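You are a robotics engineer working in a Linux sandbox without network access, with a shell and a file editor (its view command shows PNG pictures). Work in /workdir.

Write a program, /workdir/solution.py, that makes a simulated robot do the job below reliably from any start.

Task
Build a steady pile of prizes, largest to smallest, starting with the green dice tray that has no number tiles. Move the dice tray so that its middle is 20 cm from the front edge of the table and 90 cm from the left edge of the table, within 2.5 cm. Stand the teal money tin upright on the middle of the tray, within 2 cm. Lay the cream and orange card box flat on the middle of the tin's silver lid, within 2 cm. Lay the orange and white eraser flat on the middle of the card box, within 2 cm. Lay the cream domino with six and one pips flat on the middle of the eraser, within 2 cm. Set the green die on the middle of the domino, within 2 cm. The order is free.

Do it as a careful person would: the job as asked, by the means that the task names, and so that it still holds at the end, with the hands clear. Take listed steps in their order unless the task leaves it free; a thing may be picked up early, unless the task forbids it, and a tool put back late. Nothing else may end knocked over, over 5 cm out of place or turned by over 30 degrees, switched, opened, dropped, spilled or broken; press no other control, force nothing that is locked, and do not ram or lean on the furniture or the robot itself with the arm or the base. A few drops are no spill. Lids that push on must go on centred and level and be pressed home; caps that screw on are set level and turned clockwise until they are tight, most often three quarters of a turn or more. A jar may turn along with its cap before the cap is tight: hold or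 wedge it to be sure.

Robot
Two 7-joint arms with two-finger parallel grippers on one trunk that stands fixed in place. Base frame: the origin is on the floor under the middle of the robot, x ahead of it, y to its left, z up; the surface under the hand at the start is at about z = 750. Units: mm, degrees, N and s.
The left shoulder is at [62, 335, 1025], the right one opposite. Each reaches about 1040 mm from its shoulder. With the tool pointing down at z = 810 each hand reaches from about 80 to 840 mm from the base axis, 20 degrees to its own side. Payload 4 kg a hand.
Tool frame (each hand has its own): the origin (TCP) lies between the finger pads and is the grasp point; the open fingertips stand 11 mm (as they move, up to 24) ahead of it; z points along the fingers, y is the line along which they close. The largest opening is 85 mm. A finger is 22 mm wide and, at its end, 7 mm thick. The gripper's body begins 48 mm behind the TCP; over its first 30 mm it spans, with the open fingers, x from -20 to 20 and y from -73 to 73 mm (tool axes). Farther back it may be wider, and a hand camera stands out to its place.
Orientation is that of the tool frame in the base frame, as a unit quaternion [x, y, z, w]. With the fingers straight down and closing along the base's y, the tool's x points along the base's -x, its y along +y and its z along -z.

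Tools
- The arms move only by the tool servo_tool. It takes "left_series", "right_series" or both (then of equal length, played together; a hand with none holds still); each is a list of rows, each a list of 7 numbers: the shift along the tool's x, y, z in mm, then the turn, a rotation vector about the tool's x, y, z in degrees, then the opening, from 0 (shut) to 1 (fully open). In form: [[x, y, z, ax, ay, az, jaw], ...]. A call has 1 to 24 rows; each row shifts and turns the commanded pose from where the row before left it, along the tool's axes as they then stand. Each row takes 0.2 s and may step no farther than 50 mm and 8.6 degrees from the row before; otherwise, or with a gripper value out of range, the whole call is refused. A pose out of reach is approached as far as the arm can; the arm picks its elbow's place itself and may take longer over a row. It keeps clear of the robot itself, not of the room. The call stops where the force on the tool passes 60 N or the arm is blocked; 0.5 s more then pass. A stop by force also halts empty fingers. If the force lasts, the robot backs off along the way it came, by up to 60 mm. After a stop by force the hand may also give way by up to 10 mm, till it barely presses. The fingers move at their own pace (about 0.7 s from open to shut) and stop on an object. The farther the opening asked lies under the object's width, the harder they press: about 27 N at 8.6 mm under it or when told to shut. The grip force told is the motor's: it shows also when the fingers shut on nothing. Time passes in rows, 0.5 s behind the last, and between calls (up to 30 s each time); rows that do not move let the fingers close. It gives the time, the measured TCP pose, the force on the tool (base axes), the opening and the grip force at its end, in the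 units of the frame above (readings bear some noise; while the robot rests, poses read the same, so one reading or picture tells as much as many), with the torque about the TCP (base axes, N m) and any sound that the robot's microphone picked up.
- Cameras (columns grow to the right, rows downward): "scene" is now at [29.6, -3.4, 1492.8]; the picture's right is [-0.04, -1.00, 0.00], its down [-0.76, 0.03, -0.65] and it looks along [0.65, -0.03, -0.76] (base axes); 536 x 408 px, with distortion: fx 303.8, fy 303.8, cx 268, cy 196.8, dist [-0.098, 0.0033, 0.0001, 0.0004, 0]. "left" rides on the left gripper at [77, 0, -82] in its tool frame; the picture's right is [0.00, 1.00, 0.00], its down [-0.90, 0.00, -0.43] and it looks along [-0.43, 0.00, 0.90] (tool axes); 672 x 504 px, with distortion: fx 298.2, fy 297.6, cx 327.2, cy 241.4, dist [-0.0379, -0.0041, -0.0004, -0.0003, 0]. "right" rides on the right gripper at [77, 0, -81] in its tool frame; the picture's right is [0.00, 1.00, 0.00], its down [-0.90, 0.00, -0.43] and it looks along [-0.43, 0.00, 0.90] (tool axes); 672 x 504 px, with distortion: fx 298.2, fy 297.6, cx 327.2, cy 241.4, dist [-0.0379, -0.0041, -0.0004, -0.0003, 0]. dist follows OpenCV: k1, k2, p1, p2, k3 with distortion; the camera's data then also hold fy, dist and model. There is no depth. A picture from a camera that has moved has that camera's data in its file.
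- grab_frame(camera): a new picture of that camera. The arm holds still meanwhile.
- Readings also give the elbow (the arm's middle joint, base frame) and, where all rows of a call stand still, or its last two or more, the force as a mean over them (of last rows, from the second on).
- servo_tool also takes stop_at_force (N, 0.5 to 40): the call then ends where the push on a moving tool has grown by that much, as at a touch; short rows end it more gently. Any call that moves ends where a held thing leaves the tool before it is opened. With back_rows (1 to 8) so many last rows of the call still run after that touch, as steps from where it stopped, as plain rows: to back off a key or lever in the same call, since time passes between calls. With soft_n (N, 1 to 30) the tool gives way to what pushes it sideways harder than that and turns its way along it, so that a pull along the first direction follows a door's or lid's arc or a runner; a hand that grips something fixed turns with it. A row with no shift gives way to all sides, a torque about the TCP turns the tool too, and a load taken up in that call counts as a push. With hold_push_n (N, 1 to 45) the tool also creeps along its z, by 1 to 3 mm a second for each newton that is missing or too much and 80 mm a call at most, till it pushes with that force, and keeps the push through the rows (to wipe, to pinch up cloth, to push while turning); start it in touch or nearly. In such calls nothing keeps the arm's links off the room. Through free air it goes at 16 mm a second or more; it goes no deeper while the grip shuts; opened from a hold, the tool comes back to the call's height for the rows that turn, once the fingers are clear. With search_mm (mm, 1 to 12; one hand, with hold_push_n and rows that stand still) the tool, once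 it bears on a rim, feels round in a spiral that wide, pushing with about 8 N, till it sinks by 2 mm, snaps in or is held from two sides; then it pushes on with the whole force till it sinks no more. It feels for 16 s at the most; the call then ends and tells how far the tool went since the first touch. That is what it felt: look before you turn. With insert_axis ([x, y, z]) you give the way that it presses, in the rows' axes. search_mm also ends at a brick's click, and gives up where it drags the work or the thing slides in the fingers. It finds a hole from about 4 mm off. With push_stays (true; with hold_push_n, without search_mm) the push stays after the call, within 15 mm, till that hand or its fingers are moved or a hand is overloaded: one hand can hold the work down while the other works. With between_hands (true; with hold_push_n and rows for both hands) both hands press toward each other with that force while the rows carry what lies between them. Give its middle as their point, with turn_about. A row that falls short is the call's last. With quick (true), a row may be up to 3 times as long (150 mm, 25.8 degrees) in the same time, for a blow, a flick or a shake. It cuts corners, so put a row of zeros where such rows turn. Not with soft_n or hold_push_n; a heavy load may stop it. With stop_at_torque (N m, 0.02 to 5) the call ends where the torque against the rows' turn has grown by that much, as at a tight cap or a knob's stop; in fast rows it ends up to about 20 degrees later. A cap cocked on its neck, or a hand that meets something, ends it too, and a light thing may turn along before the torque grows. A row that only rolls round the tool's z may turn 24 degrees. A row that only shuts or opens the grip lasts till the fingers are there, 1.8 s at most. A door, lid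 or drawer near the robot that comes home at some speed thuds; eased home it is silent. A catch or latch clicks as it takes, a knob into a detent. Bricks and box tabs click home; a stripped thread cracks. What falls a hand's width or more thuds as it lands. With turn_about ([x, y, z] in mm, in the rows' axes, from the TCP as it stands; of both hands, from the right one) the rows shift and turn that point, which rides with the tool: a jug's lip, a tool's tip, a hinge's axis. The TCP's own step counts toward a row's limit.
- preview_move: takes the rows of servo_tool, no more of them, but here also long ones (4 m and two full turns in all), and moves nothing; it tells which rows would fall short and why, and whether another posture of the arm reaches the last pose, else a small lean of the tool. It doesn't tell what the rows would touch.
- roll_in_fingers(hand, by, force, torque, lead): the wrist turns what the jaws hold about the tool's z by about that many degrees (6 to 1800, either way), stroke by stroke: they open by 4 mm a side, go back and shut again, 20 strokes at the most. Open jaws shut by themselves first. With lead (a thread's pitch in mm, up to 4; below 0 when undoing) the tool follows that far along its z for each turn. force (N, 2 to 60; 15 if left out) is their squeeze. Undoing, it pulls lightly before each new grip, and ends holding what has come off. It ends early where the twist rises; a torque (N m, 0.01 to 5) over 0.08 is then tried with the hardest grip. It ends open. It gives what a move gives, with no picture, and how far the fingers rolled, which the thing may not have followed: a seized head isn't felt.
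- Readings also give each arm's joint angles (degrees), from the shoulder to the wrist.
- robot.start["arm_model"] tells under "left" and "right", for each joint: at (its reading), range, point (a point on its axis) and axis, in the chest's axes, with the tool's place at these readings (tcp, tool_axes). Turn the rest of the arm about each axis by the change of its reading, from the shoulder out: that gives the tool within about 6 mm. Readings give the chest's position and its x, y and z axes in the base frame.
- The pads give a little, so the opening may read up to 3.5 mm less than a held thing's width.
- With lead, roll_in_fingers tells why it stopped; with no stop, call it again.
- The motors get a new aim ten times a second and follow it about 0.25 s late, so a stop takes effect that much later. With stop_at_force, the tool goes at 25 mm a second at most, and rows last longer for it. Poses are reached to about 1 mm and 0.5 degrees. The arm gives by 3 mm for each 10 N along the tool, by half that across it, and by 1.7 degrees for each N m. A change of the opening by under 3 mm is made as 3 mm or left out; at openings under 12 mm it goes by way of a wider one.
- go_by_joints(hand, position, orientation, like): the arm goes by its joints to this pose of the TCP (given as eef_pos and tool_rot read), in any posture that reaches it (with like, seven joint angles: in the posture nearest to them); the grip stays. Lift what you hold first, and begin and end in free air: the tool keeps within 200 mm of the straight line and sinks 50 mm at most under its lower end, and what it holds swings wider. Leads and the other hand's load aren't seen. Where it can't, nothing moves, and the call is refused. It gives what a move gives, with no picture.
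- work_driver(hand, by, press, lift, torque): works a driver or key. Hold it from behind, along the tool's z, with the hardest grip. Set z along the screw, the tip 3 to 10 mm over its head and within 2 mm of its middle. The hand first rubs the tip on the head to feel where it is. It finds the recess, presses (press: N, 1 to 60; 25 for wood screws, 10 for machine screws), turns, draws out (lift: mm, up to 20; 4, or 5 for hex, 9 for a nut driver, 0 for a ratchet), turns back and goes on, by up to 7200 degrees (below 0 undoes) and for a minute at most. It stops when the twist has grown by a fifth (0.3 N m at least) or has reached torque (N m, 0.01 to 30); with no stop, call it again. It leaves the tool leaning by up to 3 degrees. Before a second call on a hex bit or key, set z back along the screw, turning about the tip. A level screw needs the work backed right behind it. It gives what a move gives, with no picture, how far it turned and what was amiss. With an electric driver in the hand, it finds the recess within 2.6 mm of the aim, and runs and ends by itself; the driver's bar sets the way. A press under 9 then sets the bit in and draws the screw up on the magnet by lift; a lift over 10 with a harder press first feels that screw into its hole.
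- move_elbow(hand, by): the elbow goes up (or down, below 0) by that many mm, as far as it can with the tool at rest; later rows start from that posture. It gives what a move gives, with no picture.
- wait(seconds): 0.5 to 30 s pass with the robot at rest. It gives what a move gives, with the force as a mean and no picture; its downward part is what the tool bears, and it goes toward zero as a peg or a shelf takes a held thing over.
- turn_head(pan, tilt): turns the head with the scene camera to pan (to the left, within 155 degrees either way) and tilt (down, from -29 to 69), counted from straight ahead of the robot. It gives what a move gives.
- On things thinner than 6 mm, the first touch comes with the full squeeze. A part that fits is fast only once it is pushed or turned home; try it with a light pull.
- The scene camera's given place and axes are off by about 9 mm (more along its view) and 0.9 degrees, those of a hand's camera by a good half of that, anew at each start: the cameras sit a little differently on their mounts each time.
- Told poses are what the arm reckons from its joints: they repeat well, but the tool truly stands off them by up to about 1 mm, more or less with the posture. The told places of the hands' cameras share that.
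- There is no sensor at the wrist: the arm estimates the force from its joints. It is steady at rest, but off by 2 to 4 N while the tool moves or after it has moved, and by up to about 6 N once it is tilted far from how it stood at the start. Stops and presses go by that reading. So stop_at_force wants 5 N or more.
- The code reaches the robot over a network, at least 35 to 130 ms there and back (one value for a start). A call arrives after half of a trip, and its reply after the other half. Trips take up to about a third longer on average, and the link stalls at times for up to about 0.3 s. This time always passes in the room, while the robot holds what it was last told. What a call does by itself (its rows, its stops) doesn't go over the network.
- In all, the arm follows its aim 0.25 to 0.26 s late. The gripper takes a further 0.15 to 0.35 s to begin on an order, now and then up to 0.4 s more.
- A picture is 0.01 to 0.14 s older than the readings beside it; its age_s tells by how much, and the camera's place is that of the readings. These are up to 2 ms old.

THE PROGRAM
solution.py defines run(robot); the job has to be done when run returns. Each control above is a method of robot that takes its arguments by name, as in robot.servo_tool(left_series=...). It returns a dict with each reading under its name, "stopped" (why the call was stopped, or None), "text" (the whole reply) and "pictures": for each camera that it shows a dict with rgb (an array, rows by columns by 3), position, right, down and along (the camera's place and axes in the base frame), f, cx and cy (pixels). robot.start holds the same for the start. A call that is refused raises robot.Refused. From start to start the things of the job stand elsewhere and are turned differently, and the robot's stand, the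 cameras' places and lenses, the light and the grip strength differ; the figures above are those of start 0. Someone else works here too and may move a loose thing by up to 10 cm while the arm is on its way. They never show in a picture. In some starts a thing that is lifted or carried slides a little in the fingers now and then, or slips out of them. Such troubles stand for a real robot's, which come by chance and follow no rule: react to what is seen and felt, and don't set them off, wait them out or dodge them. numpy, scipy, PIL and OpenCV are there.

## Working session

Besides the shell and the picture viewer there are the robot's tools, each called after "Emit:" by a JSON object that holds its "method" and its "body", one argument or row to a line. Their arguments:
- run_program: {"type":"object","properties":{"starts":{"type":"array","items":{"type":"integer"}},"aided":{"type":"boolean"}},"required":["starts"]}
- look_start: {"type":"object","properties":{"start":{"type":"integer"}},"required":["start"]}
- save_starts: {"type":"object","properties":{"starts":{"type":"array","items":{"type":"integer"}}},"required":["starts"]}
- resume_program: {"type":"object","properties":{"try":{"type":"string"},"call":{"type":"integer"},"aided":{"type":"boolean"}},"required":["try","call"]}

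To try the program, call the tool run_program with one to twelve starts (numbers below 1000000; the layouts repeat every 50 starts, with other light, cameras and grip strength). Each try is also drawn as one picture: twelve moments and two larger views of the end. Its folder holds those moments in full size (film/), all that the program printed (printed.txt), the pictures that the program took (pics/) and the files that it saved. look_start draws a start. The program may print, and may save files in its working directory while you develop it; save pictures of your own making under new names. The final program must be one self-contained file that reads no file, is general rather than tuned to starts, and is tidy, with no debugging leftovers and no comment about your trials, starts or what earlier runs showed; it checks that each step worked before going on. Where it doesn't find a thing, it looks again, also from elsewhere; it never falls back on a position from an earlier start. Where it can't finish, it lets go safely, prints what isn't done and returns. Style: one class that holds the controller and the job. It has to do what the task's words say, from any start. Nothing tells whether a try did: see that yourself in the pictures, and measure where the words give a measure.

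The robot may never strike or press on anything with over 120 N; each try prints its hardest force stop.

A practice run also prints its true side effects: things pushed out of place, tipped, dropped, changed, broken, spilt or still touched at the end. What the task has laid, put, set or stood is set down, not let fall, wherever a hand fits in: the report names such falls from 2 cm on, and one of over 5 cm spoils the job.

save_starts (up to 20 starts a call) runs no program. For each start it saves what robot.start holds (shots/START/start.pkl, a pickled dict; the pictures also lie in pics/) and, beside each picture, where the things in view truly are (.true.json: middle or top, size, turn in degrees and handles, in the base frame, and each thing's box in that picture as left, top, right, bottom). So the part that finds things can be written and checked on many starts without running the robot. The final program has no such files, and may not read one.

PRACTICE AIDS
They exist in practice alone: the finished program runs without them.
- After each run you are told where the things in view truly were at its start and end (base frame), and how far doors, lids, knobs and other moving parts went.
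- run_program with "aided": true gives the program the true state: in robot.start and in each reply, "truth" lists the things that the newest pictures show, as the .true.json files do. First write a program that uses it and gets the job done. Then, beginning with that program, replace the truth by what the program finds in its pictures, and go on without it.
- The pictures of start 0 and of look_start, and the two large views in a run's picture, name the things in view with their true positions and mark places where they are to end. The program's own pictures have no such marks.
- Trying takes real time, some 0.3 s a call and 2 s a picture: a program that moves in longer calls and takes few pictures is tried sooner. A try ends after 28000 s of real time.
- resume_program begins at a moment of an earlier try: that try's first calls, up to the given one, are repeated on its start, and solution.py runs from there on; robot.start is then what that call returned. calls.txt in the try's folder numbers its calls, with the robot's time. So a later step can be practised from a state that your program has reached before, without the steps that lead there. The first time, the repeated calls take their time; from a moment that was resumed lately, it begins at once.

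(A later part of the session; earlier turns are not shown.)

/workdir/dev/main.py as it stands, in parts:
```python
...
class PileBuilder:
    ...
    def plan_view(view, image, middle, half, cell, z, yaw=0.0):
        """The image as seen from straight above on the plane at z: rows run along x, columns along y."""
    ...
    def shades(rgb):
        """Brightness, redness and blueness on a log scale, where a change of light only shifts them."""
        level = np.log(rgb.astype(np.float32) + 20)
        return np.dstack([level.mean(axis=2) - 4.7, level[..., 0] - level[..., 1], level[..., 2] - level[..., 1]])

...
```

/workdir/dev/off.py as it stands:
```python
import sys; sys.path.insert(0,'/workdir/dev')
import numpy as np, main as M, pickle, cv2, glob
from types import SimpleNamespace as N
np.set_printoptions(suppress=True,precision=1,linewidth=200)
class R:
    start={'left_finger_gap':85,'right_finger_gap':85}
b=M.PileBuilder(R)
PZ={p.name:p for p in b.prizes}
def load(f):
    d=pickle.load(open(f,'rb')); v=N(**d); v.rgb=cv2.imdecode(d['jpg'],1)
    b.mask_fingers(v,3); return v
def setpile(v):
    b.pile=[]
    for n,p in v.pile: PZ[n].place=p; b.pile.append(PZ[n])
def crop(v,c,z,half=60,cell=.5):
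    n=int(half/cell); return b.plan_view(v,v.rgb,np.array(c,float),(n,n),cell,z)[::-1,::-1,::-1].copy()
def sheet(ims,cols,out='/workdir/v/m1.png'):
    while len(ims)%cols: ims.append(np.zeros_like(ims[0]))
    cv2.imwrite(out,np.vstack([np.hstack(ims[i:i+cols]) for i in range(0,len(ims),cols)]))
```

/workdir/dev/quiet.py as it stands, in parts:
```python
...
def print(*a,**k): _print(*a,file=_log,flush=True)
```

```bash
cd /workdir; sed -n 280,620p dev/main.py
```

```text
        picture = self.robot.grab_frame(camera=hand)["pictures"][hand]
        lens = np.array([[picture["f"], 0, picture["cx"]],
                         [0, picture.get("fy", picture["f"]), picture["cy"]], [0, 0, 1]])
        told_axes = np.column_stack([picture["right"], picture["down"], picture["along"]])
        view = SimpleNamespace(
            rgb=cv2.undistort(picture["rgb"], lens, np.array(picture.get("dist", [0] * 5), float)), lens=lens,
            told=(np.array(picture["position"], float), Rotation.from_matrix(told_axes).as_matrix()),
            tool=self.pose(hand), gap=min(FULL_GAP, self.state[f"{hand}_finger_gap"]))
        self.aim(view, self.mounts.get(hand, np.zeros(6)))
        self.mask_fingers(view, 3 if hand in self.mounts else 30)
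        return view

    @staticmethod
    def aim(view, mount):
        """Places the view's camera: as told, then shifted and turned by the error of its mount."""
        view.origin = view.told[0] + view.told[1] @ mount[:3]
        view.axes = view.told[1] @ Rotation.from_rotvec(mount[3:], degrees=True).as_matrix()

    @staticmethod
    def project(view, points):
        seen = (points - view.origin) @ view.axes @ view.lens.T
        return seen[..., :2] / np.maximum(seen[..., 2:], 3.0)

    @staticmethod
    def unproject(view, pixels, z):
        rays = np.column_stack([pixels, np.ones(len(pixels))]) @ np.linalg.inv(view.lens).T @ view.axes.T
        return view.origin + rays * (z - view.origin[2]) / rays[:, 2:]

    def mask_fingers(self, view, margin):
        """Marks the pixels that the hand itself leaves clear."""
        cuts = self.finger_sections(view.gap)
        parts = [[(x * half, side * y, z) for z, half, *span in pair for x in (-1, 1) for y in span]
                 for pair in zip(cuts, cuts[1:]) for side in (-1, 1)]
        parts.append(list(itertools.product((-20, 20), (-40, 40), (-52, -78))))
        clear = np.zeros(view.rgb.shape[:2], np.uint8)
        clear[2:-2, 2:-2] = 255
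        for part in parts:
            corners = self.project(view, view.tool[0] + np.array(part) @ view.tool[1].T)
            outline = cv2.convexHull(corners.astype(np.int32))
            cv2.fillConvexPoly(clear, outline, 0)
            cv2.polylines(clear, [outline], True, 0, 2 * margin)
        view.clear = clear

    @staticmethod
    def plan_view(view, image, middle, half, cell, z, yaw=0.0):
        """The image as seen from straight above on the plane at z: rows run along x, columns along y."""
        cos, sin = np.cos(np.radians(yaw)), np.sin(np.radians(yaw))
        row, column = cell * np.array([cos, sin, 0]), cell * np.array([-sin, cos, 0])
        corner = np.array([middle[0], middle[1], z]) - half[0] * row - half[1] * column
        warp = view.lens @ view.axes.T @ np.column_stack([column, row, corner - view.origin])
        return cv2.warpPerspective(image, warp, (2 * half[1] + 1, 2 * half[0] + 1),
                                   flags=cv2.INTER_LINEAR | cv2.WARP_INVERSE_MAP)

    @staticmethod
    def shades(rgb):
        """Brightness, redness and blueness on a log scale, where a change of light only shifts them."""
        level = np.log(rgb.astype(np.float32) + 20)
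        return np.dstack([level.mean(axis=2) - 4.7, level[..., 0] - level[..., 1], level[..., 2] - level[..., 1]])

    def calibrate(self, views):
        """Finds the camera's mount error that makes the table top look the same from all views."""
        half, cell, patch = (275, 550), 2.0, 16
        mount = np.zeros(6)
        for reach in (12, 5):
            maps = []
            for view in views:
                self.aim(view, mount)
                shades = self.shades(self.plan_view(view, cv2.GaussianBlur(view.rgb, (0, 0), 0.7),
                                                    MAP_MIDDLE, half, cell, TABLE_Z))
                shades = shades[..., :2] * np.float32([1, 2])
                texture = cv2.GaussianBlur(shades, (0, 0), 1) - cv2.GaussianBlur(shades, (0, 0), 5)
                clear = self.plan_view(view, view.clear, MAP_MIDDLE, half, cell, TABLE_Z)
                whole = cv2.erode(clear, np.ones((2 * patch + 9, 2 * patch + 9), np.uint8), borderValue=0) > 250
                maps.append((view, np.clip(texture, -0.1, 0.1), whole))
            pairs = []
            for (one, texture, whole), (other, other_texture, other_whole) in itertools.combinations(maps, 2):
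                cells = np.argwhere((whole & other_whole)[2 * patch:-2 * patch:patch, 2 * patch:-2 * patch:patch])
                links = [self.track(texture, other_texture, spot, patch, reach) for spot in (cells + 2) * patch]
                links = np.array([link for link in links if link is not None]).reshape(-1, 2, 2)
                points = np.dstack([MAP_MIDDLE + (links - half) * cell, np.full((len(links), 2), TABLE_Z)])
                pairs.append((one, self.project(one, points[:, 0]), other, self.project(other, points[:, 1])))
            for scale in (4, 1):
                mount = least_squares(self.misfit, mount, loss="cauchy", f_scale=scale, args=(views, pairs)).x
        agreeing = np.abs(self.misfit(mount, views, pairs)) < 1.5
        return mount if agreeing.sum() > 200 else None

    @staticmethod
    def track(image, other, spot, patch, reach):
        """A spot of one image and the spot of the other that looks like it, or None."""
        def around(source, radius):
            return source[spot[0] - radius:spot[0] + radius + 1, spot[1] - radius:spot[1] + radius + 1]

        scores = cv2.matchTemplate(around(other, patch + reach), around(image, patch), cv2.TM_CCOEFF_NORMED)
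        i, j = np.unravel_index(scores.argmax(), scores.shape)
        if scores[i, j] < 0.5 or min(i, j) == 0 or max(i, j) == 2 * reach:
            return None
        fine = [0.5 * (a - c) / (a + c - 2 * b - 1e-6) for a, b, c in (scores[i - 1:i + 2, j], scores[i, j - 1:j + 2])]
        return spot, spot + [i - reach, j - reach] + fine

    def misfit(self, mount, views, pairs):
        for view in views:
            self.aim(view, mount)
        gaps = [(self.unproject(one, pixels, TABLE_Z) - self.unproject(other, other_pixels, TABLE_Z))[:, :2].ravel()
                for one, pixels, other, other_pixels in pairs]
        return np.concatenate([*gaps, mount / [5, 5, 5, 0.5, 0.5, 0.5]])

    # ---------------------------------------------------------------- the table

    def survey(self, shift):
        """Photographs the whole table with both hands and brings the height map up to date."""
        self.survey_views = []
        for hand in ("right", "left"):
            self.make_room_for(hand)
            self.set_gap(hand, FULL_GAP)
            views = [self.photo(hand) for station in SURVEY
                     if self.travel(hand, self.station(hand, *np.add(station, [*shift, 0, 0])))]
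            if hand not in self.mounts:
                mount = self.calibrate(views)
                if mount is None:
                    continue
                self.mounts[hand] = mount
            for view in views:
                self.aim(view, self.mounts[hand])
                self.mask_fingers(view, 4)
                self.carve(view)
            self.survey_views += views

    def find_edge(self, middle, half, yaws):
        """The straight edge where the leather begins, going along yaw: a point on it and that yaw, or None."""
        cell, band, best = 2.0, 5, (0.5, None)
        redness = [np.where(view.clear > 0, self.shades(view.rgb)[..., 1], -9) + 9 for view in self.survey_views]
        for yaw in yaws:
            red = np.max([self.plan_view(view, image, middle, half, cell, TABLE_Z, yaw)
                          for view, image in zip(self.survey_views, redness)], axis=0) - 9
            seen = (red > -2).sum(axis=1)
            profile = np.clip((red - 0.1) / 0.15, 0, 1).sum(axis=1) / np.maximum(seen, 1)
            rise = np.convolve(profile, np.repeat([1 / band, -1 / band], band), "valid")
            rise *= seen[:len(rise)] > half[1] / 2
            if rise.max() > best[0]:
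                inward = (rise.argmax() + band - 0.5 - half[0]) * cell - EDGE_ROUNDING
                best = rise.max(), (middle + self.turn(yaw)[:2, 0] * inward, yaw)
        return best[1]

    def find_goal(self):
        """The tray's place, measured from the table's front and left edges, or None."""
        front = self.find_edge(np.array([350.0, 0.0]), (150, 350), np.arange(-15, 15.1, 1))
        front = front and self.find_edge(front[0], (30, 400), front[1] + np.arange(-1, 1.1, 0.25))
        if front is None:
            return None
        point, yaw = front
        inward, leftward = self.turn(yaw)[:2, :2].T
        left = self.find_edge(point + FROM_FRONT * inward + FROM_LEFT * leftward, (150, 90), [yaw - 90])
        if left is None:
            return None
        self.heights[(self.map_points() - point) @ inward < 20] = TABLE_Z
        return np.array([*(left[0] - FROM_LEFT * leftward), TABLE_Z, yaw])

    # ---------------------------------------------------------------- the height map

    @staticmethod
    def map_points():
        return MAP_MIDDLE + MAP_CELL * np.moveaxis(np.mgrid[-MAP_HALF[0]:MAP_HALF[0] + 1,
                                                            -MAP_HALF[1]:MAP_HALF[1] + 1], 0, 2)

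    def carve(self, view):
        """Lowers the height map wherever the view sees through to bare leather."""
        light, red, blue = np.moveaxis(self.shades(cv2.GaussianBlur(view.rgb, (0, 0), 1)), 2, 0)
        reddish = (red > 0.15) & (view.clear > 0)
        if reddish.mean() < 0.02:
            return
        coarse = np.clip(light[::4, ::4] * 80 + 150, 0, 255).astype(np.uint8)
        around = (cv2.resize(cv2.medianBlur(coarse, 51), light.shape[::-1]) - 150.0) / 80
        bare = (reddish & (red > 0.5 * np.median(red[reddish])) & (light < around + 0.35)
                & (np.abs(blue - np.median(blue[reddish])) < 0.18))
        bare = cv2.morphologyEx(bare.astype(np.uint8) * 255, cv2.MORPH_OPEN, np.ones((7, 7), np.uint8))
        for z in TABLE_Z + np.array(MAP_LEVELS):
            if z < view.origin[2] - 80:
                free = self.plan_view(view, bare, MAP_MIDDLE, MAP_HALF, MAP_CELL, z) > 200
                self.heights[free & (self.heights > z)] = z

    def paint(self, heights, prize, place, z, grow):
        """Sets the map to z over the prize's footprint, widened by grow."""
        corners = (np.array(prize.size[:2]) / 2 + grow) * [(1, 1), (1, -1), (-1, -1), (-1, 1)]
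        cells = (place[:2] + corners @ self.turn(place[3])[:2, :2].T - MAP_MIDDLE) / MAP_CELL + MAP_HALF
        cv2.fillConvexPoly(heights, np.round(cells[:, ::-1]).astype(np.int32), float(z))

    def obstacles(self, moving):
        """The height map without the prize that is to be moved and with the others where last seen."""
        heights = self.heights.copy()
        self.paint(heights, moving, moving.place, TABLE_Z, 5)
        for prize in self.prizes:
            if prize is not moving and prize.place is not None:
                shape = np.zeros_like(heights)
                self.paint(shape, prize, prize.place, prize.place[2] + prize.size[2], 0)
                self.paint(shape, prize, prize.place, prize.place[2] + prize.deck[0], -9)
                heights = np.maximum(heights, shape)
        return heights

    @staticmethod
    def sunk(heights, points):
        """How deep each point lies in the height map; below zero it is clear."""
        cells = np.round((points[:, :2] - MAP_MIDDLE) / MAP_CELL + MAP_HALF).astype(int)
        return heights[tuple(np.clip(cells, 0, np.array(heights.shape) - 1).T)] - points[:, 2]

    # ---------------------------------------------------------------- finding the prizes

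    @staticmethod
    def drawing(prize, half):
        """The top face at four pixels a mm, as layers: colour, cover, well, outer window, inner window."""
        length, width = prize.size[:2]
        rim = np.clip(min(length, width) / 4, 5, 12)
        layers = np.zeros((8 * half + 1, 8 * half + 1, 7), np.float32)

        def patch(x, y, size_x, size_y):
            return layers[tuple(slice(round(4 * (half + at) - 2 * size), round(4 * (half + at) + 2 * size))
                                for at, size in ((x, size_x), (y, size_y)))]

        for *box, colour in prize.face:
            patch(*box)[..., :4] = *colour, 1
        for layer, size in enumerate((prize.well, (length + 2 * rim, width + 2 * rim), prize.inner), start=4):
            if size:
                patch(0, 0, *size)[..., layer] = 1
        return layers

    @staticmethod
    def in_perspective(prize, layers, ground, nadir, distance):
        """Adds the walls, well floor and ground that a camera sees from a distance above the nadir pixel."""
        def sunken(image, depth):
            scale = distance / (distance + depth)
            return cv2.warpAffine(image, np.column_stack([scale * np.eye(2), (1 - scale) * nadir[::-1]]), image.shape)

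        cover, well, outer, inner = np.moveaxis(layers[..., 3:], 2, 0)
        height = prize.size[2]
        whole = np.max([sunken(cover, depth) for depth in np.linspace(0, height, 6)], axis=0)
        rgb = layers[..., :3] + (whole - cover)[..., None] * prize.side + (1 - whole)[..., None] * ground
        rgb += (well * sunken(well, height - prize.deck[0]))[..., None] * (prize.deck[1] - rgb)
        return rgb, np.maximum(outer, sunken(outer, min(height, 16))), inner

    def match(self, prize, view, middle, radius, level, cell, yaws, count=1):
        """The best (score, place) pairs for the prize resting on a level (height, colour) near middle."""
        z = level[0] + prize.size[2]
        distance = max(view.origin[2] - z, 50)
        reach = (np.broadcast_to(radius, 2) / cell).astype(int)
        half = int((np.hypot(*prize.size[:2]) / 2 + 22) / cell)
        nadir = half + (view.origin[:2] - middle[:2]) / cell
        drawing = self.drawing(prize, int((half + 1) * cell))
        drawing[..., :5] = cv2.GaussianBlur(drawing[..., :5], (0, 0), max(2.4, 2 * cell))
        blur = max(0.3, 0.4 * cell * view.lens[0, 0] / distance)
        gain = np.float32([0.6, 1, 1])
        picture = self.plan_view(view, cv2.GaussianBlur(view.rgb, (0, 0), blur), middle, reach + half, cell, z)
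        clear = self.plan_view(view, view.clear, middle, reach + half, cell, z) > 250
        shape = [fft.next_fast_len(size, True) for size in clear.shape]

        def spectra(rgb, window):
            shades = np.moveaxis(self.shades(rgb) * gain, 2, 0)
            return fft.rfft2(np.array([window, *(shades * window), (shades ** 2).sum(axis=0) * window]), shape)

        def likeness(rgb, window, hue_weight):
            enough = min(0.6 * window.sum(), 0.9 * (distance / cell) ** 2)
            return self.correlate(seen, spectra(rgb, window), shape, reach, hue_weight, enough)

        seen = spectra(picture, clear.astype(np.float32))
        inner_share = 0.75 if level[1] == CREAM else 0.5    # outlines hardly show on the pale prizes
        scores = []
        for yaw in yaws:
            warp = cv2.getRotationMatrix2D((0, 0), -yaw, 4 * cell)
            warp[:, 2] = len(drawing) // 2 - warp[:, :2] @ [half, half]
            turned = cv2.warpAffine(drawing, warp, (2 * half + 1, 2 * half + 1),
                                    flags=cv2.INTER_NEAREST | cv2.WARP_INVERSE_MAP)
            rgb, outer, inner = self.in_perspective(prize, turned, level[1], nadir, distance)
            score = likeness(rgb, outer, 2.0)
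            scores.append(score + inner_share * (likeness(rgb, inner, 0.0) - score) if prize.inner else score)
        scores, found = np.array(scores), []
        apart = int(0.6 * max(prize.size[:2]) / cell)
        for _ in range(count):
            k, i, j = np.unravel_index(scores.argmax(), scores.shape)
            found.append((scores[k, i, j], np.array([*(middle[:2] + ([i, j] - reach) * cell), level[0], yaws[k]])))
            scores[:, max(0, i - apart):i + apart + 1, max(0, j - apart):j + apart + 1] = -1
        return found

    @staticmethod
    def correlate(seen, drawn, shape, reach, hue_weight, enough):
        """Normalised correlation of two windowed images at all shifts, from their spectra.

        Faint contrast, a wrong mean hue and fewer than enough pixels in view each lower the score.
        """
        drawn = drawn.conj()
        products = np.concatenate([seen * drawn[0], seen[0] * drawn[1:], [(seen[1:4] * drawn[1:4]).sum(axis=0)]])
        sums = fft.irfft2(products, shape)[:, :2 * reach[0] + 1, :2 * reach[1] + 1]
        area, seen_sum, drawn_sum = np.maximum(sums[0], 1), sums[1:4], sums[5:8]
        seen_spread = sums[4] - (seen_sum ** 2).sum(axis=0) / area
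        drawn_spread = sums[8] - (drawn_sum ** 2).sum(axis=0) / area
        shared = sums[9] - (seen_sum * drawn_sum).sum(axis=0) / area
        seen_spread += 0.05 * drawn_spread + hue_weight * ((seen_sum - drawn_sum)[1:] ** 2).sum(axis=0) / area
        visible = np.clip(2 * area / enough - 1, 0, 1)
        return visible * shared / np.sqrt(np.maximum(seen_spread * drawn_spread, 1e-3))

    def levels(self):
        """Height and colour of each surface that a prize may rest on."""
        return [(TABLE_Z, LEATHER)] + [(prize.place[2] + prize.deck[0], prize.deck[1]) for prize in self.pile]

    def level_under(self, point):
        inside = [np.all(np.abs((point[:2] - prize.place[:2]) @ self.turn(prize.place[3])[:2, :2])
                         < np.array(prize.size[:2]) / 2 + 2) for prize in self.pile]
        return [level for level, bears in zip(self.levels(), [True, *inside]) if bears][-1]

    def spot(self, prize, view, near, radius, levels, sure):
        """The prize's exact place near a point of the view, or None if no match scores above sure."""
        best = (sure, None)
        for level in levels:
            (_, place), = self.match(prize, view, near, radius, level, prize.grain, np.arange(0, prize.symmetry, 10))
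            (score, place), = self.match(prize, view, place, 4 * prize.grain, level, prize.grain / 3,
                                         place[3] + np.arange(-8, 8.1, 1))
            if score > best[0] and level == self.level_under(place):
                best = score, place
        return best[1]

    def candidates(self, prize):
        """The likeliest places of the prize in the latest survey."""
        level = self.levels()[0]
        found = [hit for view in self.survey_views
                 for hit in self.match(prize, view, self.unproject(view, [view.lens[:2, 2] - [0, 40]], TABLE_Z)[0],
                                       (260, 340), level, prize.grain, np.arange(0, prize.symmetry, 15), count=2)]
        places = []
        for score, place in sorted(found, key=lambda hit: -hit[0]):
            if score > 0.6 * prize.sure and all(np.linalg.norm(place[:2] - other[:2]) > 60 for other in places):
                places.append(place)
        return places[:3]

    def inspect(self, point, heading=0.0):
        """A close view of the point from as nearly above it as a hand can get, or None."""
        options = []
        for hand, tilt in itertools.product(SIDE, range(15, 61, 5)):
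            bearing = np.degrees(np.arctan2(point[1] - SHOULDER[1] * SIDE[hand], point[0] - SHOULDER[0]))
            yaw = heading + (bearing if tilt > 20 else 0)
            axes = self.tool_axes(yaw, tilt)
            pose = point - 300 * self.tool_axes(yaw, tilt - 15)[:, 2] - axes @ CAMERA, axes
            cost = tilt + 3 * self.overreach(hand, pose) + 0.1 * abs(bearing) + 10 * (hand in self.parked)
            options.append((cost, hand, pose))
        _, hand, pose = min(options, key=lambda option: option[0])
        self.make_room_for(hand)
```

```bash
cd /workdir; cat t11.py; echo ------; cat t12.py; echo -----; cat t14.py; echo ----; cat lg.sh; df -h /workdir | tail -1
```

```text
import sys,re; sys.path.insert(0,'dev')
from off import *
name=sys.argv[1]
for a in sys.argv[2:]: exec(a,{'p':PZ[name],'M':M})
def job(a):
    r,n=a; v=load(f'{r}/v{n:03d}.pkl'); setpile(v); p=PZ[name]
    t=v.T.get({'money tin':'money tin lid'}.get(name,name))
    if not t: return None
    c=np.array(t['centre']); zt=c[2]-(85 if name=='money tin' else p.size[2]/2)
    lv=min(b.levels(),key=lambda l:abs(l[0]-zt))
    if abs(lv[0]-zt)>3: return None
    (s0,pl),=b.match(p,v,c+OFF,110,lv,p.grain,np.arange(0,p.symmetry,10))
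    (s,pl),=b.match(p,v,pl,4*p.grain,lv,p.grain/3,pl[3]+np.arange(-8,8.1,1))
    ob=np.degrees(np.arctan2(np.linalg.norm(v.origin[:2]-c[:2]),v.origin[2]-c[2]))
    return r[5:],n,lv[0],v.origin[2]-lv[0]-p.size[2],s,*(pl[:2]-c[:2]),b.wrap(pl[3]-t['yaw']-90,min(180,p.symmetry))
OFF=np.array([10,-10,0])
J=[(r,int(m)) for r in sorted(glob.glob('runs/009*')+glob.glob('runs/01[03-9]*')) for m in re.findall(f'spot {name} v (\\d+)',open(r+'/log.txt').read()) if int(m)<(17 if '013' in r else 56)]
O=[o for o in map(job,J) if o]
A=np.array([o[2:] for o in O])
print(name,sys.argv[2:])
for nm,m in (('table',A[:,0]==750),('pile',A[:,0]>750)):
  for lo,hi in ((220,999),(130,220),(95,130),(0,95)):
    B=A[m&(A[:,1]>lo)&(A[:,1]<=hi)]
    if len(B): print(' ',nm,lo,len(B),'score %.2f min %.2f'%(B[:,2].mean(),B[:,2].min()),'err',B[:,3:].mean(0),'max',np.abs(B[:,3:]).max(0))
------
import sys,re; sys.path.insert(0,'dev')
from off import *
from multiprocessing import Pool
name=sys.argv[1]
for a in sys.argv[2:]: exec(a,{'p':PZ[name],'M':M})
def job(f):
    v=load(f); setpile(v); p=PZ[name]
    if v.mount is None and not v.pile: 
        pass
    t=v.T.get({'money tin':'money tin lid'}.get(name,name))
    out=[]
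    if p in b.pile: return out
    for lv in b.levels():
        mid=b.unproject(v,[v.lens[:2,2]-[0,40]],750)[0] if lv[0]==750 else b.pile[0].place
        if np.linalg.norm(mid[:2]-v.origin[:2])>400: continue
        for s0,pl in b.match(p,v,mid,200 if lv[0]==750 else 120,lv,p.grain,np.arange(0,p.symmetry,10),count=2):
            (s,pl),=b.match(p,v,pl,4*p.grain,lv,p.grain/3,pl[3]+np.arange(-8,8.1,2))
            if lv!=b.level_under(pl): continue
            if t and np.linalg.norm(pl[:2]-t['centre'][:2])<25: continue
            out.append((round(float(s),2),f[9:],pl))
    return out
J=[f for r in sorted(glob.glob('runs/009*')+glob.glob('runs/010*')) for f in sorted(glob.glob(r+'/v0[0-4]*.pkl'))[::9]]

O=sorted([o for x in map(job,J) for o in x],key=lambda o:-o[0])
for o in O[:6]: print(o)
-----
import sys,re; sys.path.insert(0,'dev')
from off import *
from multiprocessing import Pool
name=sys.argv[1]
for a in sys.argv[2:]: exec(a,{'p':PZ[name],'M':M})
def job(f):
    v=load(f); setpile(v); p=PZ[name]
    if v.mount is None and not v.pile: 
        pass
    t=v.T.get({'money tin':'money tin lid'}.get(name,name))
    out=[]
    if p in b.pile: return out
    for lv in b.levels():
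        mid=b.unproject(v,[v.lens[:2,2]-[0,40]],750)[0] if lv[0]==750 else b.pile[0].place
        if np.linalg.norm(mid[:2]-v.origin[:2])>400: continue
        for s0,pl in b.match(p,v,mid,200 if lv[0]==750 else 120,lv,p.grain,np.arange(0,p.symmetry,10),count=2):
            (s,pl),=b.match(p,v,pl,4*p.grain,lv,p.grain/3,pl[3]+np.arange(-8,8.1,2))
            if lv!=b.level_under(pl): continue
            if t and np.linalg.norm(pl[:2]-t['centre'][:2])<25: continue
            out.append((round(float(s),2),f[9:],pl))
    return out
J=[f for r in sorted(glob.glob('runs/009*')+glob.glob('runs/010*')) for f in sorted(glob.glob(r+'/v00[79].pkl'))]

O=sorted([o for x in map(job,J) for o in x],key=lambda o:-o[0])
for o in O[:6]: print(o)
----
# usage: lg.sh run from-pattern to-pattern
sed -n "/$2/,/$3/p" runs/$1/log.txt | sed -e 's/cmd call //' -e 's/namespace//' -e 's/array//g' -e 's/  */ /g' -e 's/stopped in row/st/' -e 's/the force on the tool changed.*/touch/' | cut -c1-${4:-170}
/dev/vda        252G  3.5G   78G   5% /
```

```bash
cd /workdir; time timeout 500 python3 t11.py 'green die'; cat > t15.py <<'EOF'
import sys,re; sys.path.insert(0,'dev')
from off import *
ims=[]
for r in sorted(glob.glob('runs/01[45]*')):
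    ns=[int(m) for m in re.findall('spot green die v (\\d+)',open(r+'/log.txt').read())]
    for n in (ns[0],ns[1],ns[-1]):
        v=load(f'{r}/v{n:03d}.pkl'); t=v.T.get('green die')
        if not t: ims.append(np.zeros((161,161,3),np.uint8)); continue
        c=np.array(t['centre'])
        ims.append(b.plan_view(v,v.rgb,c,(80,80),.3,c[2]+8,t['yaw'])[::-1,::-1,::-1].copy())
sheet(ims,9)
EOF
python3 t15.py
```

```text
green die []
  table 220 27 score 0.75 min 0.68 err [-0.1  0.2  0.3] max [1.5 2.5 5. ]
  table 130 43 score 0.79 min 0.68 err [-0.4 -0.2  0.4] max [2.5 3.5 4. ]
  table 95 29 score 0.74 min 0.65 err [-0.4 -0.7 -0.2] max [2.5 3.5 3. ]
  table 0 3 score 0.72 min 0.67 err [-0.5  0.2  1. ] max [1.5 0.5 2. ]
  pile 220 24 score 0.59 min 0.41 err [ 4.4 -1.7 -0.8] max [54.  18.5  4. ]
  pile 130 3 score 0.57 min 0.55 err [-0.5  0.  -1. ] max [1. 0. 3.]
  pile 95 3 score 0.53 min 0.52 err [0.2 0.2 0. ] max [0.5 0.5 2. ]
  pile 0 3 score 0.54 min 0.53 err [-0.2  0.  -1.3] max [0.5 0.  2. ]
real	0m12.329s
user	0m11.360s
sys	0m1.256s
```

View /workdir/v/m1.png

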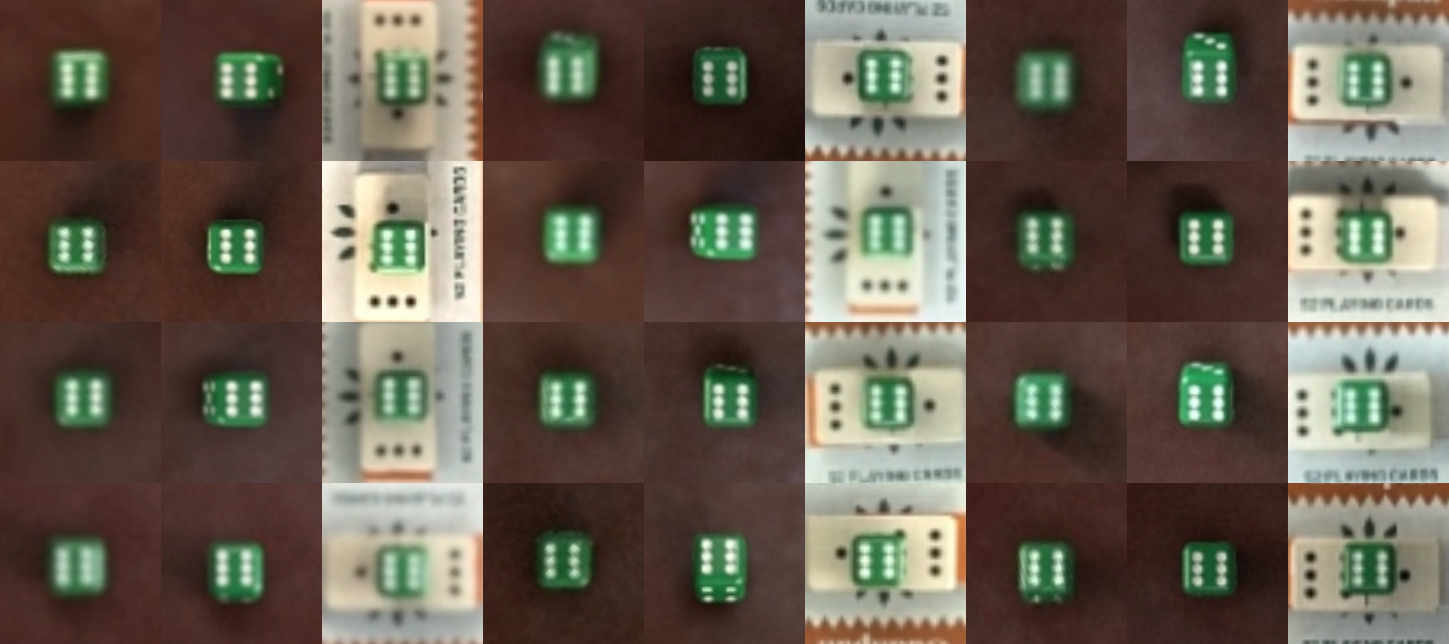

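```bash
cd /workdir; 
A='G=(45,125,60);W=(215,235,210);H=(130,180,135);p.face=[(0,0,16,16,G)]+[(x,y,3.2,3.2,W if x and y else H) for x in(-4,0,4) for y in (-4,0,4) if x or y]'
B='p.face=[(0,0,16,16,(50,130,62)),(0,0,11,11,(130,185,135))]'
C='G=(45,125,60);W=(215,235,210);p.symmetry=180;p.face=[(0,0,16,16,G)]+[(x,y,3.2,3.2,W) for x in(-4,0,4) for y in (-4,4)]'
D='G=(45,125,60);W=(180,215,180);H=(115,170,120);p.face=[(0,0,16,16,G),(0,0,11,11,H)]+[(x,y,3.2,3.2,W) for x in(-4,4) for y in (-4,4)]'
(timeout 500 python3 t11.py 'green die' "$A" | tail -n +2 > /tmp/a; timeout 500 python3 t11.py 'green die' "$B"| tail -n +2 > /tmp/b) & (timeout 500 python3 t11.py 'green die' "$C"| tail -n +2 > /tmp/c; timeout 500 python3 t11.py 'green die' "$D"| tail -n +2 > /tmp/d); wait; for f in a b c d; do echo $f; cat /tmp/$f; done
```

```text
a
  table 220 27 score 0.77 min 0.69 err [-0.1  0.1  0.3] max [1.5 3.  5. ]
  table 130 43 score 0.81 min 0.70 err [-0.4 -0.3  0.3] max [3.  3.5 3. ]
  table 95 29 score 0.77 min 0.66 err [-0.4 -0.7  0.3] max [2.5 3.5 3. ]
  table 0 3 score 0.73 min 0.69 err [-0.7  0.   1. ] max [1.5 0.5 2. ]
  pile 220 24 score 0.63 min 0.46 err [ 0.  -0.2 -0.6] max [2.5 2.5 3. ]
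  pile 130 3 score 0.58 min 0.56 err [-0.3  0.   0. ] max [1. 0. 0.]
  pile 95 3 score 0.54 min 0.52 err [-0.2  0.2 -0.3] max [1.  0.5 2. ]
  pile 0 3 score 0.55 min 0.54 err [-0.5  0.  -1.3] max [0.5 0.  2. ]
b
  table 220 27 score 0.76 min 0.68 err [-0.1  0.2  0.4] max [1.5 3.  5. ]
  table 130 43 score 0.80 min 0.72 err [-0.4 -0.2  0.4] max [2.5 3.5 4. ]
  table 95 29 score 0.76 min 0.68 err [-0.4 -0.7 -0. ] max [2.5 3.5 3. ]
  table 0 3 score 0.74 min 0.70 err [-0.7  0.   1. ] max [1.5 0.5 2. ]
  pile 220 24 score 0.60 min 0.45 err [ 0.  -0.2 -0.6] max [2.5 3.  3. ]
  pile 130 3 score 0.61 min 0.59 err [-0.3  0.   0. ] max [1. 0. 0.]
  pile 95 3 score 0.57 min 0.56 err [ 0.   0.2 -0.3] max [0.5 0.5 2. ]
  pile 0 3 score 0.57 min 0.56 err [-0.3  0.  -1.3] max [0.5 0.  2. ]
c
  table 220 27 score 0.79 min 0.72 err [ -0.2  -0.  -29.7] max [ 2.  3. 90.]
  table 130 43 score 0.83 min 0.70 err [ -0.5  -0.4 -52.1] max [ 3.   3.5 90. ]
  table 95 29 score 0.78 min 0.64 err [ -0.5  -0.9 -49.3] max [ 2.5  3.5 90. ]
  table 0 3 score 0.73 min 0.68 err [ -0.7   0.  -89. ] max [ 1.5  0.5 90. ]
  pile 220 24 score 0.68 min 0.49 err [ 0.  -0.2 14.5] max [ 2.5  3.  90. ]
  pile 130 3 score 0.58 min 0.56 err [ -0.3  -0.2 -31. ] max [ 1.   0.5 90. ]
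  pile 95 3 score 0.53 min 0.52 err [  0.    0.2 -30.3] max [ 0.5  0.5 90. ]
  pile 0 3 score 0.55 min 0.54 err [-0.5  0.  28.7] max [ 0.5  0.  90. ]
d
  table 220 27 score 0.76 min 0.68 err [-0.1  0.1  0.4] max [1.5 3.  5. ]
  table 130 43 score 0.81 min 0.72 err [-0.4 -0.3  0.3] max [2.5 3.5 3. ]
  table 95 29 score 0.77 min 0.68 err [-0.4 -0.7  0.1] max [2.5 3.5 3. ]
  table 0 3 score 0.75 min 0.71 err [-0.7  0.   1. ] max [1.5 0.5 2. ]
  pile 220 24 score 0.62 min 0.47 err [ 0.  -0.2 -0.4] max [2.5 2.5 3. ]
  pile 130 3 score 0.62 min 0.60 err [-0.3  0.   0. ] max [1. 0. 0.]
  pile 95 3 score 0.58 min 0.56 err [ 0.   0.2 -0.3] max [0.5 0.5 2. ]
  pile 0 3 score 0.58 min 0.57 err [-0.3  0.  -1.3] max [0.5 0.  2. ]
```

```bash
cd /workdir; sed -i 's/gain = np.float32(\[0.6, 1, 1\])/gain = np.float32([getattr(prize, "light", 0.6), 1, 1])/' dev/main.py
D='G=(45,125,60);W=(180,215,180);H=(115,170,120);p.face=[(0,0,16,16,G),(0,0,11,11,H)]+[(x,y,3.2,3.2,W) for x in(-4,4) for y in (-4,4)]'
(timeout 500 python3 t11.py 'green die' "$D" p.light=0.35 | tail -n +2 > /tmp/a; timeout 280 python3 t12.py 'green die' "$D" p.light=0.35 > /tmp/b) & (timeout 500 python3 t11.py 'green die' "$D" p.light=0.2| tail -n +2 > /tmp/c; timeout 280 python3 t12.py 'green die' "$D" p.light=0.2 > /tmp/d); wait; for f in a b c d; do echo $f; cat /tmp/$f; done
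```

```text
a
  table 220 27 score 0.78 min 0.67 err [-0.1  0.1  0.6] max [1.5 3.  5. ]
  table 130 43 score 0.82 min 0.73 err [-0.4 -0.3  0.4] max [2.5 3.5 4. ]
  table 95 29 score 0.79 min 0.69 err [-0.4 -0.7  0.1] max [2.5 3.5 3. ]
  table 0 3 score 0.76 min 0.71 err [-0.7  0.   1. ] max [1.5 0.5 2. ]
  pile 220 24 score 0.63 min 0.45 err [ 0.  -0.1 -0.6] max [2.5 2.5 3. ]
  pile 130 3 score 0.63 min 0.61 err [-0.3  0.   0.3] max [1. 0. 1.]
  pile 95 3 score 0.60 min 0.59 err [-0.5  0.2 -1. ] max [1.  0.5 2. ]
  pile 0 3 score 0.59 min 0.58 err [-0.5  0.  -1.3] max [0.5 0.  2. ]
b
(0.33, 'start16/v037.pkl', array([809.6,  79.8, 750. ,  10. ]))
(0.32, 'start101/v037.pkl', array([969.7,  85.9, 750. ,  88. ]))
(0.3, 'start23/v001.pkl', array([ 492.2, -859.7,  750. ,   -6. ]))
(0.3, 'start9/v037.pkl', array([ 540.9, -857.3,  750. ,   -6. ]))
(0.29, 'start101/v037.pkl', array([950.2, 124.9, 750. ,   2. ]))
(0.29, 'start14/v001.pkl', array([ 394.1, -811.8,  750. ,   -2. ]))
c
  table 220 27 score 0.78 min 0.67 err [-0.   0.1  0.6] max [2. 3. 5.]
  table 130 43 score 0.83 min 0.73 err [-0.4 -0.3  0.4] max [2.5 3.5 4. ]
  table 95 29 score 0.79 min 0.70 err [-0.4 -0.7  0.2] max [2.5 3.5 3. ]
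  table 0 3 score 0.76 min 0.71 err [-0.7  0.   1. ] max [1.5 0.5 2. ]
  pile 220 24 score 0.64 min 0.44 err [ 0.  -0.1 -0.6] max [2.5 2.5 3. ]
  pile 130 3 score 0.64 min 0.62 err [-0.5  0.   0. ] max [1. 0. 1.]
  pile 95 3 score 0.61 min 0.60 err [-0.5  0.2 -1. ] max [1.  0.5 2. ]
  pile 0 3 score 0.60 min 0.59 err [-0.5  0.  -1.3] max [0.5 0.  2. ]
d
(0.32, 'start101/v037.pkl', array([969.7,  85.9, 750. ,  88. ]))
(0.32, 'start16/v037.pkl', array([809.6,  79.8, 750. ,  10. ]))
(0.31, 'start16/v010.pkl', array([726.4, 174.2, 750. ,  88. ]))
(0.31, 'start16/v010.pkl', array([717.4, 142.7, 750. ,  88. ]))
(0.31, 'start23/v001.pkl', array([ 492.2, -859.7,  750. ,   -6. ]))
(0.31, 'start9/v001.pkl', array([ 547.9, -851.4,  750. ,   -4. ]))
```

```bash
cd /workdir; sed -i 's/gain = np.float32(\[getattr(prize, "light", 0.6), 1, 1\])/gain = np.float32([0.6, 1, 1])/' dev/main.py
cat > t16.py <<'EOF'
import sys,re; sys.path.insert(0,'dev')
from off import *
np.set_printoptions(precision=2)
for r in sorted(glob.glob('runs/01[45]*')):
    ns=[int(m) for m in re.findall('spot green die v (\\d+)',open(r+'/log.txt').read())]
    n=ns[-1]
    v=load(f'{r}/v{n:03d}.pkl'); t=v.T.get('green die')
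    if not t: continue
    c=np.array(t['centre'])
    im=b.plan_view(v,cv2.GaussianBlur(v.rgb,(0,0),.5),c,(26,26),.5,c[2]+8,t['yaw'])
    s=b.shades(im); d=np.abs(np.mgrid[-26:27,-26:27]).max(0)*.5
    print(r,[ (im[m].mean(0).astype(int).tolist(), s[m].mean(0)) for m in (d<5.5,(d>6)&(d<8),d>10)])
print(b.shades(np.array([[(45,125,60),(115,170,120),M.CREAM]])))
EOF
python3 t16.py | sed 's/array//g;s/, dtype=float32//g'
```

```text
runs/014_start104 [([117, 151, 114], ([ 0.26, -0.25, -0.26])), ([103, 121, 86], ([ 0.08, -0.14, -0.29])), ([164, 152, 129], ([ 0.4 ,  0.07, -0.15]))]
runs/014_start22 [([112, 164, 128], ([ 0.28, -0.39, -0.25])), ([99, 131, 98], ([ 0.14, -0.26, -0.25])), ([162, 161, 145], ([ 0.44, -0.  , -0.1 ]))]
runs/015_start105 [([118, 165, 133], ([ 0.32, -0.34, -0.21])), ([104, 133, 103], ([ 0.18, -0.22, -0.22])), ([170, 166, 150], ([ 0.49,  0.02, -0.09]))]
runs/015_start106 [([118, 167, 124], ([ 0.28, -0.35, -0.29])), ([129, 158, 118], ([ 0.32, -0.19, -0.26])), ([217, 205, 175], ([ 0.67,  0.05, -0.14]))]
runs/015_start107 [([135, 188, 148], ([ 0.45, -0.32, -0.23])), ([149, 180, 143], ([ 0.44, -0.2 , -0.22])), ([179, 185, 165], ([ 0.57, -0.03, -0.1 ]))]
runs/015_start108 [([136, 183, 145], ([ 0.42, -0.31, -0.23])), ([121, 151, 114], ([ 0.26, -0.23, -0.26])), ([193, 188, 167], ([ 0.59,  0.02, -0.11]))]
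runs/015_start110 [([116, 157, 124], ([ 0.29, -0.3 , -0.22])), ([118, 139, 109], ([ 0.23, -0.16, -0.21])), ([159, 157, 140], ([ 0.44,  0.01, -0.1 ]))]
runs/015_start111 [([118, 170, 131], ([ 0.32, -0.36, -0.25])), ([111, 139, 104], ([ 0.2 , -0.21, -0.26])), ([173, 173, 149], ([ 0.48, -0.  , -0.13]))]
runs/015_start112 [([104, 161, 125], ([ 0.25, -0.42, -0.24])), ([119, 154, 124], ([ 0.29, -0.24, -0.2 ])), ([173, 181, 164], ([ 0.54, -0.05, -0.09]))]
runs/015_start113 [([129, 168, 135], ([ 0.38, -0.25, -0.21])), ([150, 169, 139], ([ 0.43, -0.12, -0.18])), ([185, 182, 163], ([ 0.57,  0.02, -0.1 ]))]
runs/015_start16 [([120, 171, 127], ([ 0.32, -0.35, -0.29])), ([142, 169, 130], ([ 0.38, -0.18, -0.25])), ([188, 184, 158], ([ 0.57,  0.01, -0.14]))]
runs/015_start3 [([85, 124, 93], ([ 0.02, -0.4 , -0.29])), ([86, 109, 81], ([-0.03, -0.23, -0.26])), ([143, 139, 123], ([ 0.32,  0.02, -0.11]))]
[[[-0.19 -0.8  -0.59]
  [ 0.33 -0.34 -0.31]
  [ 0.83 -0.01 -0.05]]]
```

```bash
cd /workdir; 
A='p.face=[(0,0,16,16,(75,125,80)),(0,0,11,11,(110,170,120))];p.side=(65,105,65)'
B='p.face=[(0,0,16,16,(80,125,85)),(0,0,12,12,(100,160,110))]+[(x,y,3.2,3.2,(160,205,165)) for x in(-4,4) for y in (-4,4)];p.side=(75,110,75)'
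(timeout 500 python3 t11.py 'green die' "$A" | tail -n +2 > /tmp/a; timeout 280 python3 t12.py 'green die' "$A" > /tmp/b) & (timeout 500 python3 t11.py 'green die' "$B" | tail -n +2 > /tmp/c; timeout 280 python3 t12.py 'green die' "$B" > /tmp/d); wait; for f in a b c d; do echo $f; cat /tmp/$f; done
```

```text
a
  table 220 27 score 0.75 min 0.65 err [-0.1  0.2  1. ] max [ 1.5  2.5 11. ]
  table 130 43 score 0.78 min 0.65 err [-0.4 -0.1  0.3] max [2.5 3.  6. ]
  table 95 29 score 0.73 min 0.62 err [-0.3 -0.7 -0.2] max [2.5 3.5 6. ]
  table 0 3 score 0.69 min 0.63 err [-0.3  0.2  3. ] max [1.5 0.5 6. ]
  pile 220 24 score 0.65 min 0.54 err [ 0.1 -0.3 -0.6] max [2.5 3.  4. ]
  pile 130 3 score 0.60 min 0.58 err [-0.2  0.  -1. ] max [1. 0. 3.]
  pile 95 3 score 0.59 min 0.56 err [0.8 0.2 1.3] max [1.  0.5 2. ]
  pile 0 3 score 0.60 min 0.59 err [ 0.2  0.  -1.3] max [0.5 0.  2. ]
b
(0.42, 'start101/v037.pkl', array([968.7,  86.4, 750. ,   8. ]))
(0.41, 'start22/v028.pkl', array([961.9,  36.8, 750. ,  16. ]))
(0.38, 'start16/v037.pkl', array([809.1,  79.8, 750. ,   6. ]))
(0.38, 'start9/v010.pkl', array([951.5, 119.5, 750. ,  76. ]))
(0.37, 'start16/v010.pkl', array([949.4, 135.2, 750. ,  76. ]))
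(0.37, 'start16/v037.pkl', array([724.6, 167.3, 750. ,   2. ]))
c
  table 220 27 score 0.75 min 0.64 err [-0.1  0.2  0.9] max [1.5 2.5 8. ]
  table 130 43 score 0.78 min 0.63 err [-0.4 -0.1  0.2] max [3. 3. 5.]
  table 95 29 score 0.72 min 0.59 err [-0.3 -0.7  0. ] max [2.5 3.5 3. ]
  table 0 3 score 0.67 min 0.60 err [-0.5  0.2  3. ] max [1.5 0.5 6. ]
  pile 220 24 score 0.67 min 0.57 err [ 0.1 -0.2 -0.3] max [2.5 3.  3. ]
  pile 130 3 score 0.59 min 0.58 err [ 0.  0. -1.] max [1. 0. 3.]
  pile 95 3 score 0.58 min 0.55 err [0.8 0.2 1. ] max [1.  0.5 1. ]
  pile 0 3 score 0.60 min 0.59 err [6.3 0.2 1.3] max [6.5 0.5 3. ]
d
(0.47, 'start22/v028.pkl', array([961.9,  36.8, 750. ,  16. ]))
(0.44, 'start101/v037.pkl', array([968.7,  86.4, 750. ,   8. ]))
(0.43, 'start9/v010.pkl', array([951.5, 119.5, 750. ,  76. ]))
(0.41, 'start101/v010.pkl', array([956.1, 131.8, 750. ,  14. ]))
(0.41, 'start16/v010.pkl', array([949.4, 135.2, 750. ,  76. ]))
(0.41, 'start16/v037.pkl', array([724.6, 167.3, 750. ,   2. ]))
```

```bash
cd /workdir; 
A='p.face=[(0,0,16,16,(60,125,72)),(0,0,12,12,(105,162,112))]+[(x,y,3.2,3.2,(170,210,172)) for x in(-4,4) for y in (-4,4)];p.side=(50,100,58)'
B='p.face=[(0,0,16,16,(55,125,66)),(0,0,12,12,(110,165,115))]+[(x,y,3.2,3.2,(170,210,172)) for x in(-4,4) for y in (-4,4)];p.side=(65,110,70)'
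(timeout 500 python3 t11.py 'green die' "$A" | tail -n +2 > /tmp/a; timeout 280 python3 t12.py 'green die' "$A" > /tmp/b) & (timeout 500 python3 t11.py 'green die' "$B" | tail -n +2 > /tmp/c; timeout 280 python3 t12.py 'green die' "$B" > /tmp/d); wait; for f in a b c d; do echo $f; cat /tmp/$f; done
```

```text
a
  table 220 27 score 0.77 min 0.67 err [-0.1  0.2  0.7] max [1.5 3.  6. ]
  table 130 43 score 0.81 min 0.70 err [-0.4 -0.2  0.3] max [2.5 3.5 5. ]
  table 95 29 score 0.76 min 0.66 err [-0.4 -0.7  0.2] max [2.5 3.5 4. ]
  table 0 3 score 0.73 min 0.68 err [-0.7  0.   1.7] max [1.5 0.5 3. ]
  pile 220 24 score 0.66 min 0.54 err [ 0.  -0.2 -0.4] max [2.5 2.5 3. ]
  pile 130 3 score 0.63 min 0.61 err [-0.5  0.   0. ] max [1. 0. 0.]
  pile 95 3 score 0.59 min 0.58 err [0.  0.2 1. ] max [0.5 0.5 1. ]
  pile 0 3 score 0.61 min 0.60 err [-0.5  0.  -2.3] max [0.5 0.  3. ]
b
(0.4, 'start101/v037.pkl', array([968.7,  86.4, 750. ,   8. ]))
(0.37, 'start16/v037.pkl', array([809.1,  79.8, 750. ,   6. ]))
(0.35, 'start22/v028.pkl', array([961.9,  37.3, 750. ,  14. ]))
(0.34, 'start101/v010.pkl', array([955.6, 130.8, 750. ,   4. ]))
(0.34, 'start16/v010.pkl', array([726.9, 174.7, 750. ,  88. ]))
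(0.34, 'start9/v010.pkl', array([951., 119., 750.,  76.]))
c
  table 220 27 score 0.77 min 0.67 err [-0.2  0.2  0.6] max [2. 3. 5.]
  table 130 43 score 0.80 min 0.68 err [-0.4 -0.1  0.4] max [3.  3.5 5. ]
  table 95 29 score 0.75 min 0.63 err [-0.3 -0.7  0.3] max [3.  3.5 4. ]
  table 0 3 score 0.71 min 0.65 err [-0.3  0.2  1.7] max [1.5 0.5 3. ]
  pile 220 24 score 0.65 min 0.52 err [ 0.  -0.2 -0.4] max [2.5 2.5 3. ]
  pile 130 3 score 0.65 min 0.63 err [0. 0. 0.] max [1. 0. 0.]
  pile 95 3 score 0.61 min 0.60 err [0.3 0.2 1. ] max [0.5 0.5 1. ]
  pile 0 3 score 0.63 min 0.62 err [ 0.   0.  -1.3] max [0. 0. 2.]
d
(0.4, 'start101/v037.pkl', array([968.7,  86.4, 750. ,   8. ]))
(0.38, 'start16/v037.pkl', array([809.1,  79.8, 750. ,   6. ]))
(0.38, 'start22/v028.pkl', array([961.9,  36.8, 750. ,  16. ]))
(0.36, 'start9/v010.pkl', array([951.5, 119. , 750. ,  76. ]))
(0.35, 'start101/v010.pkl', array([956.1, 130.8, 750. ,   6. ]))
(0.35, 'start16/v010.pkl', array([949.9, 133.7, 750. ,   4. ]))
```

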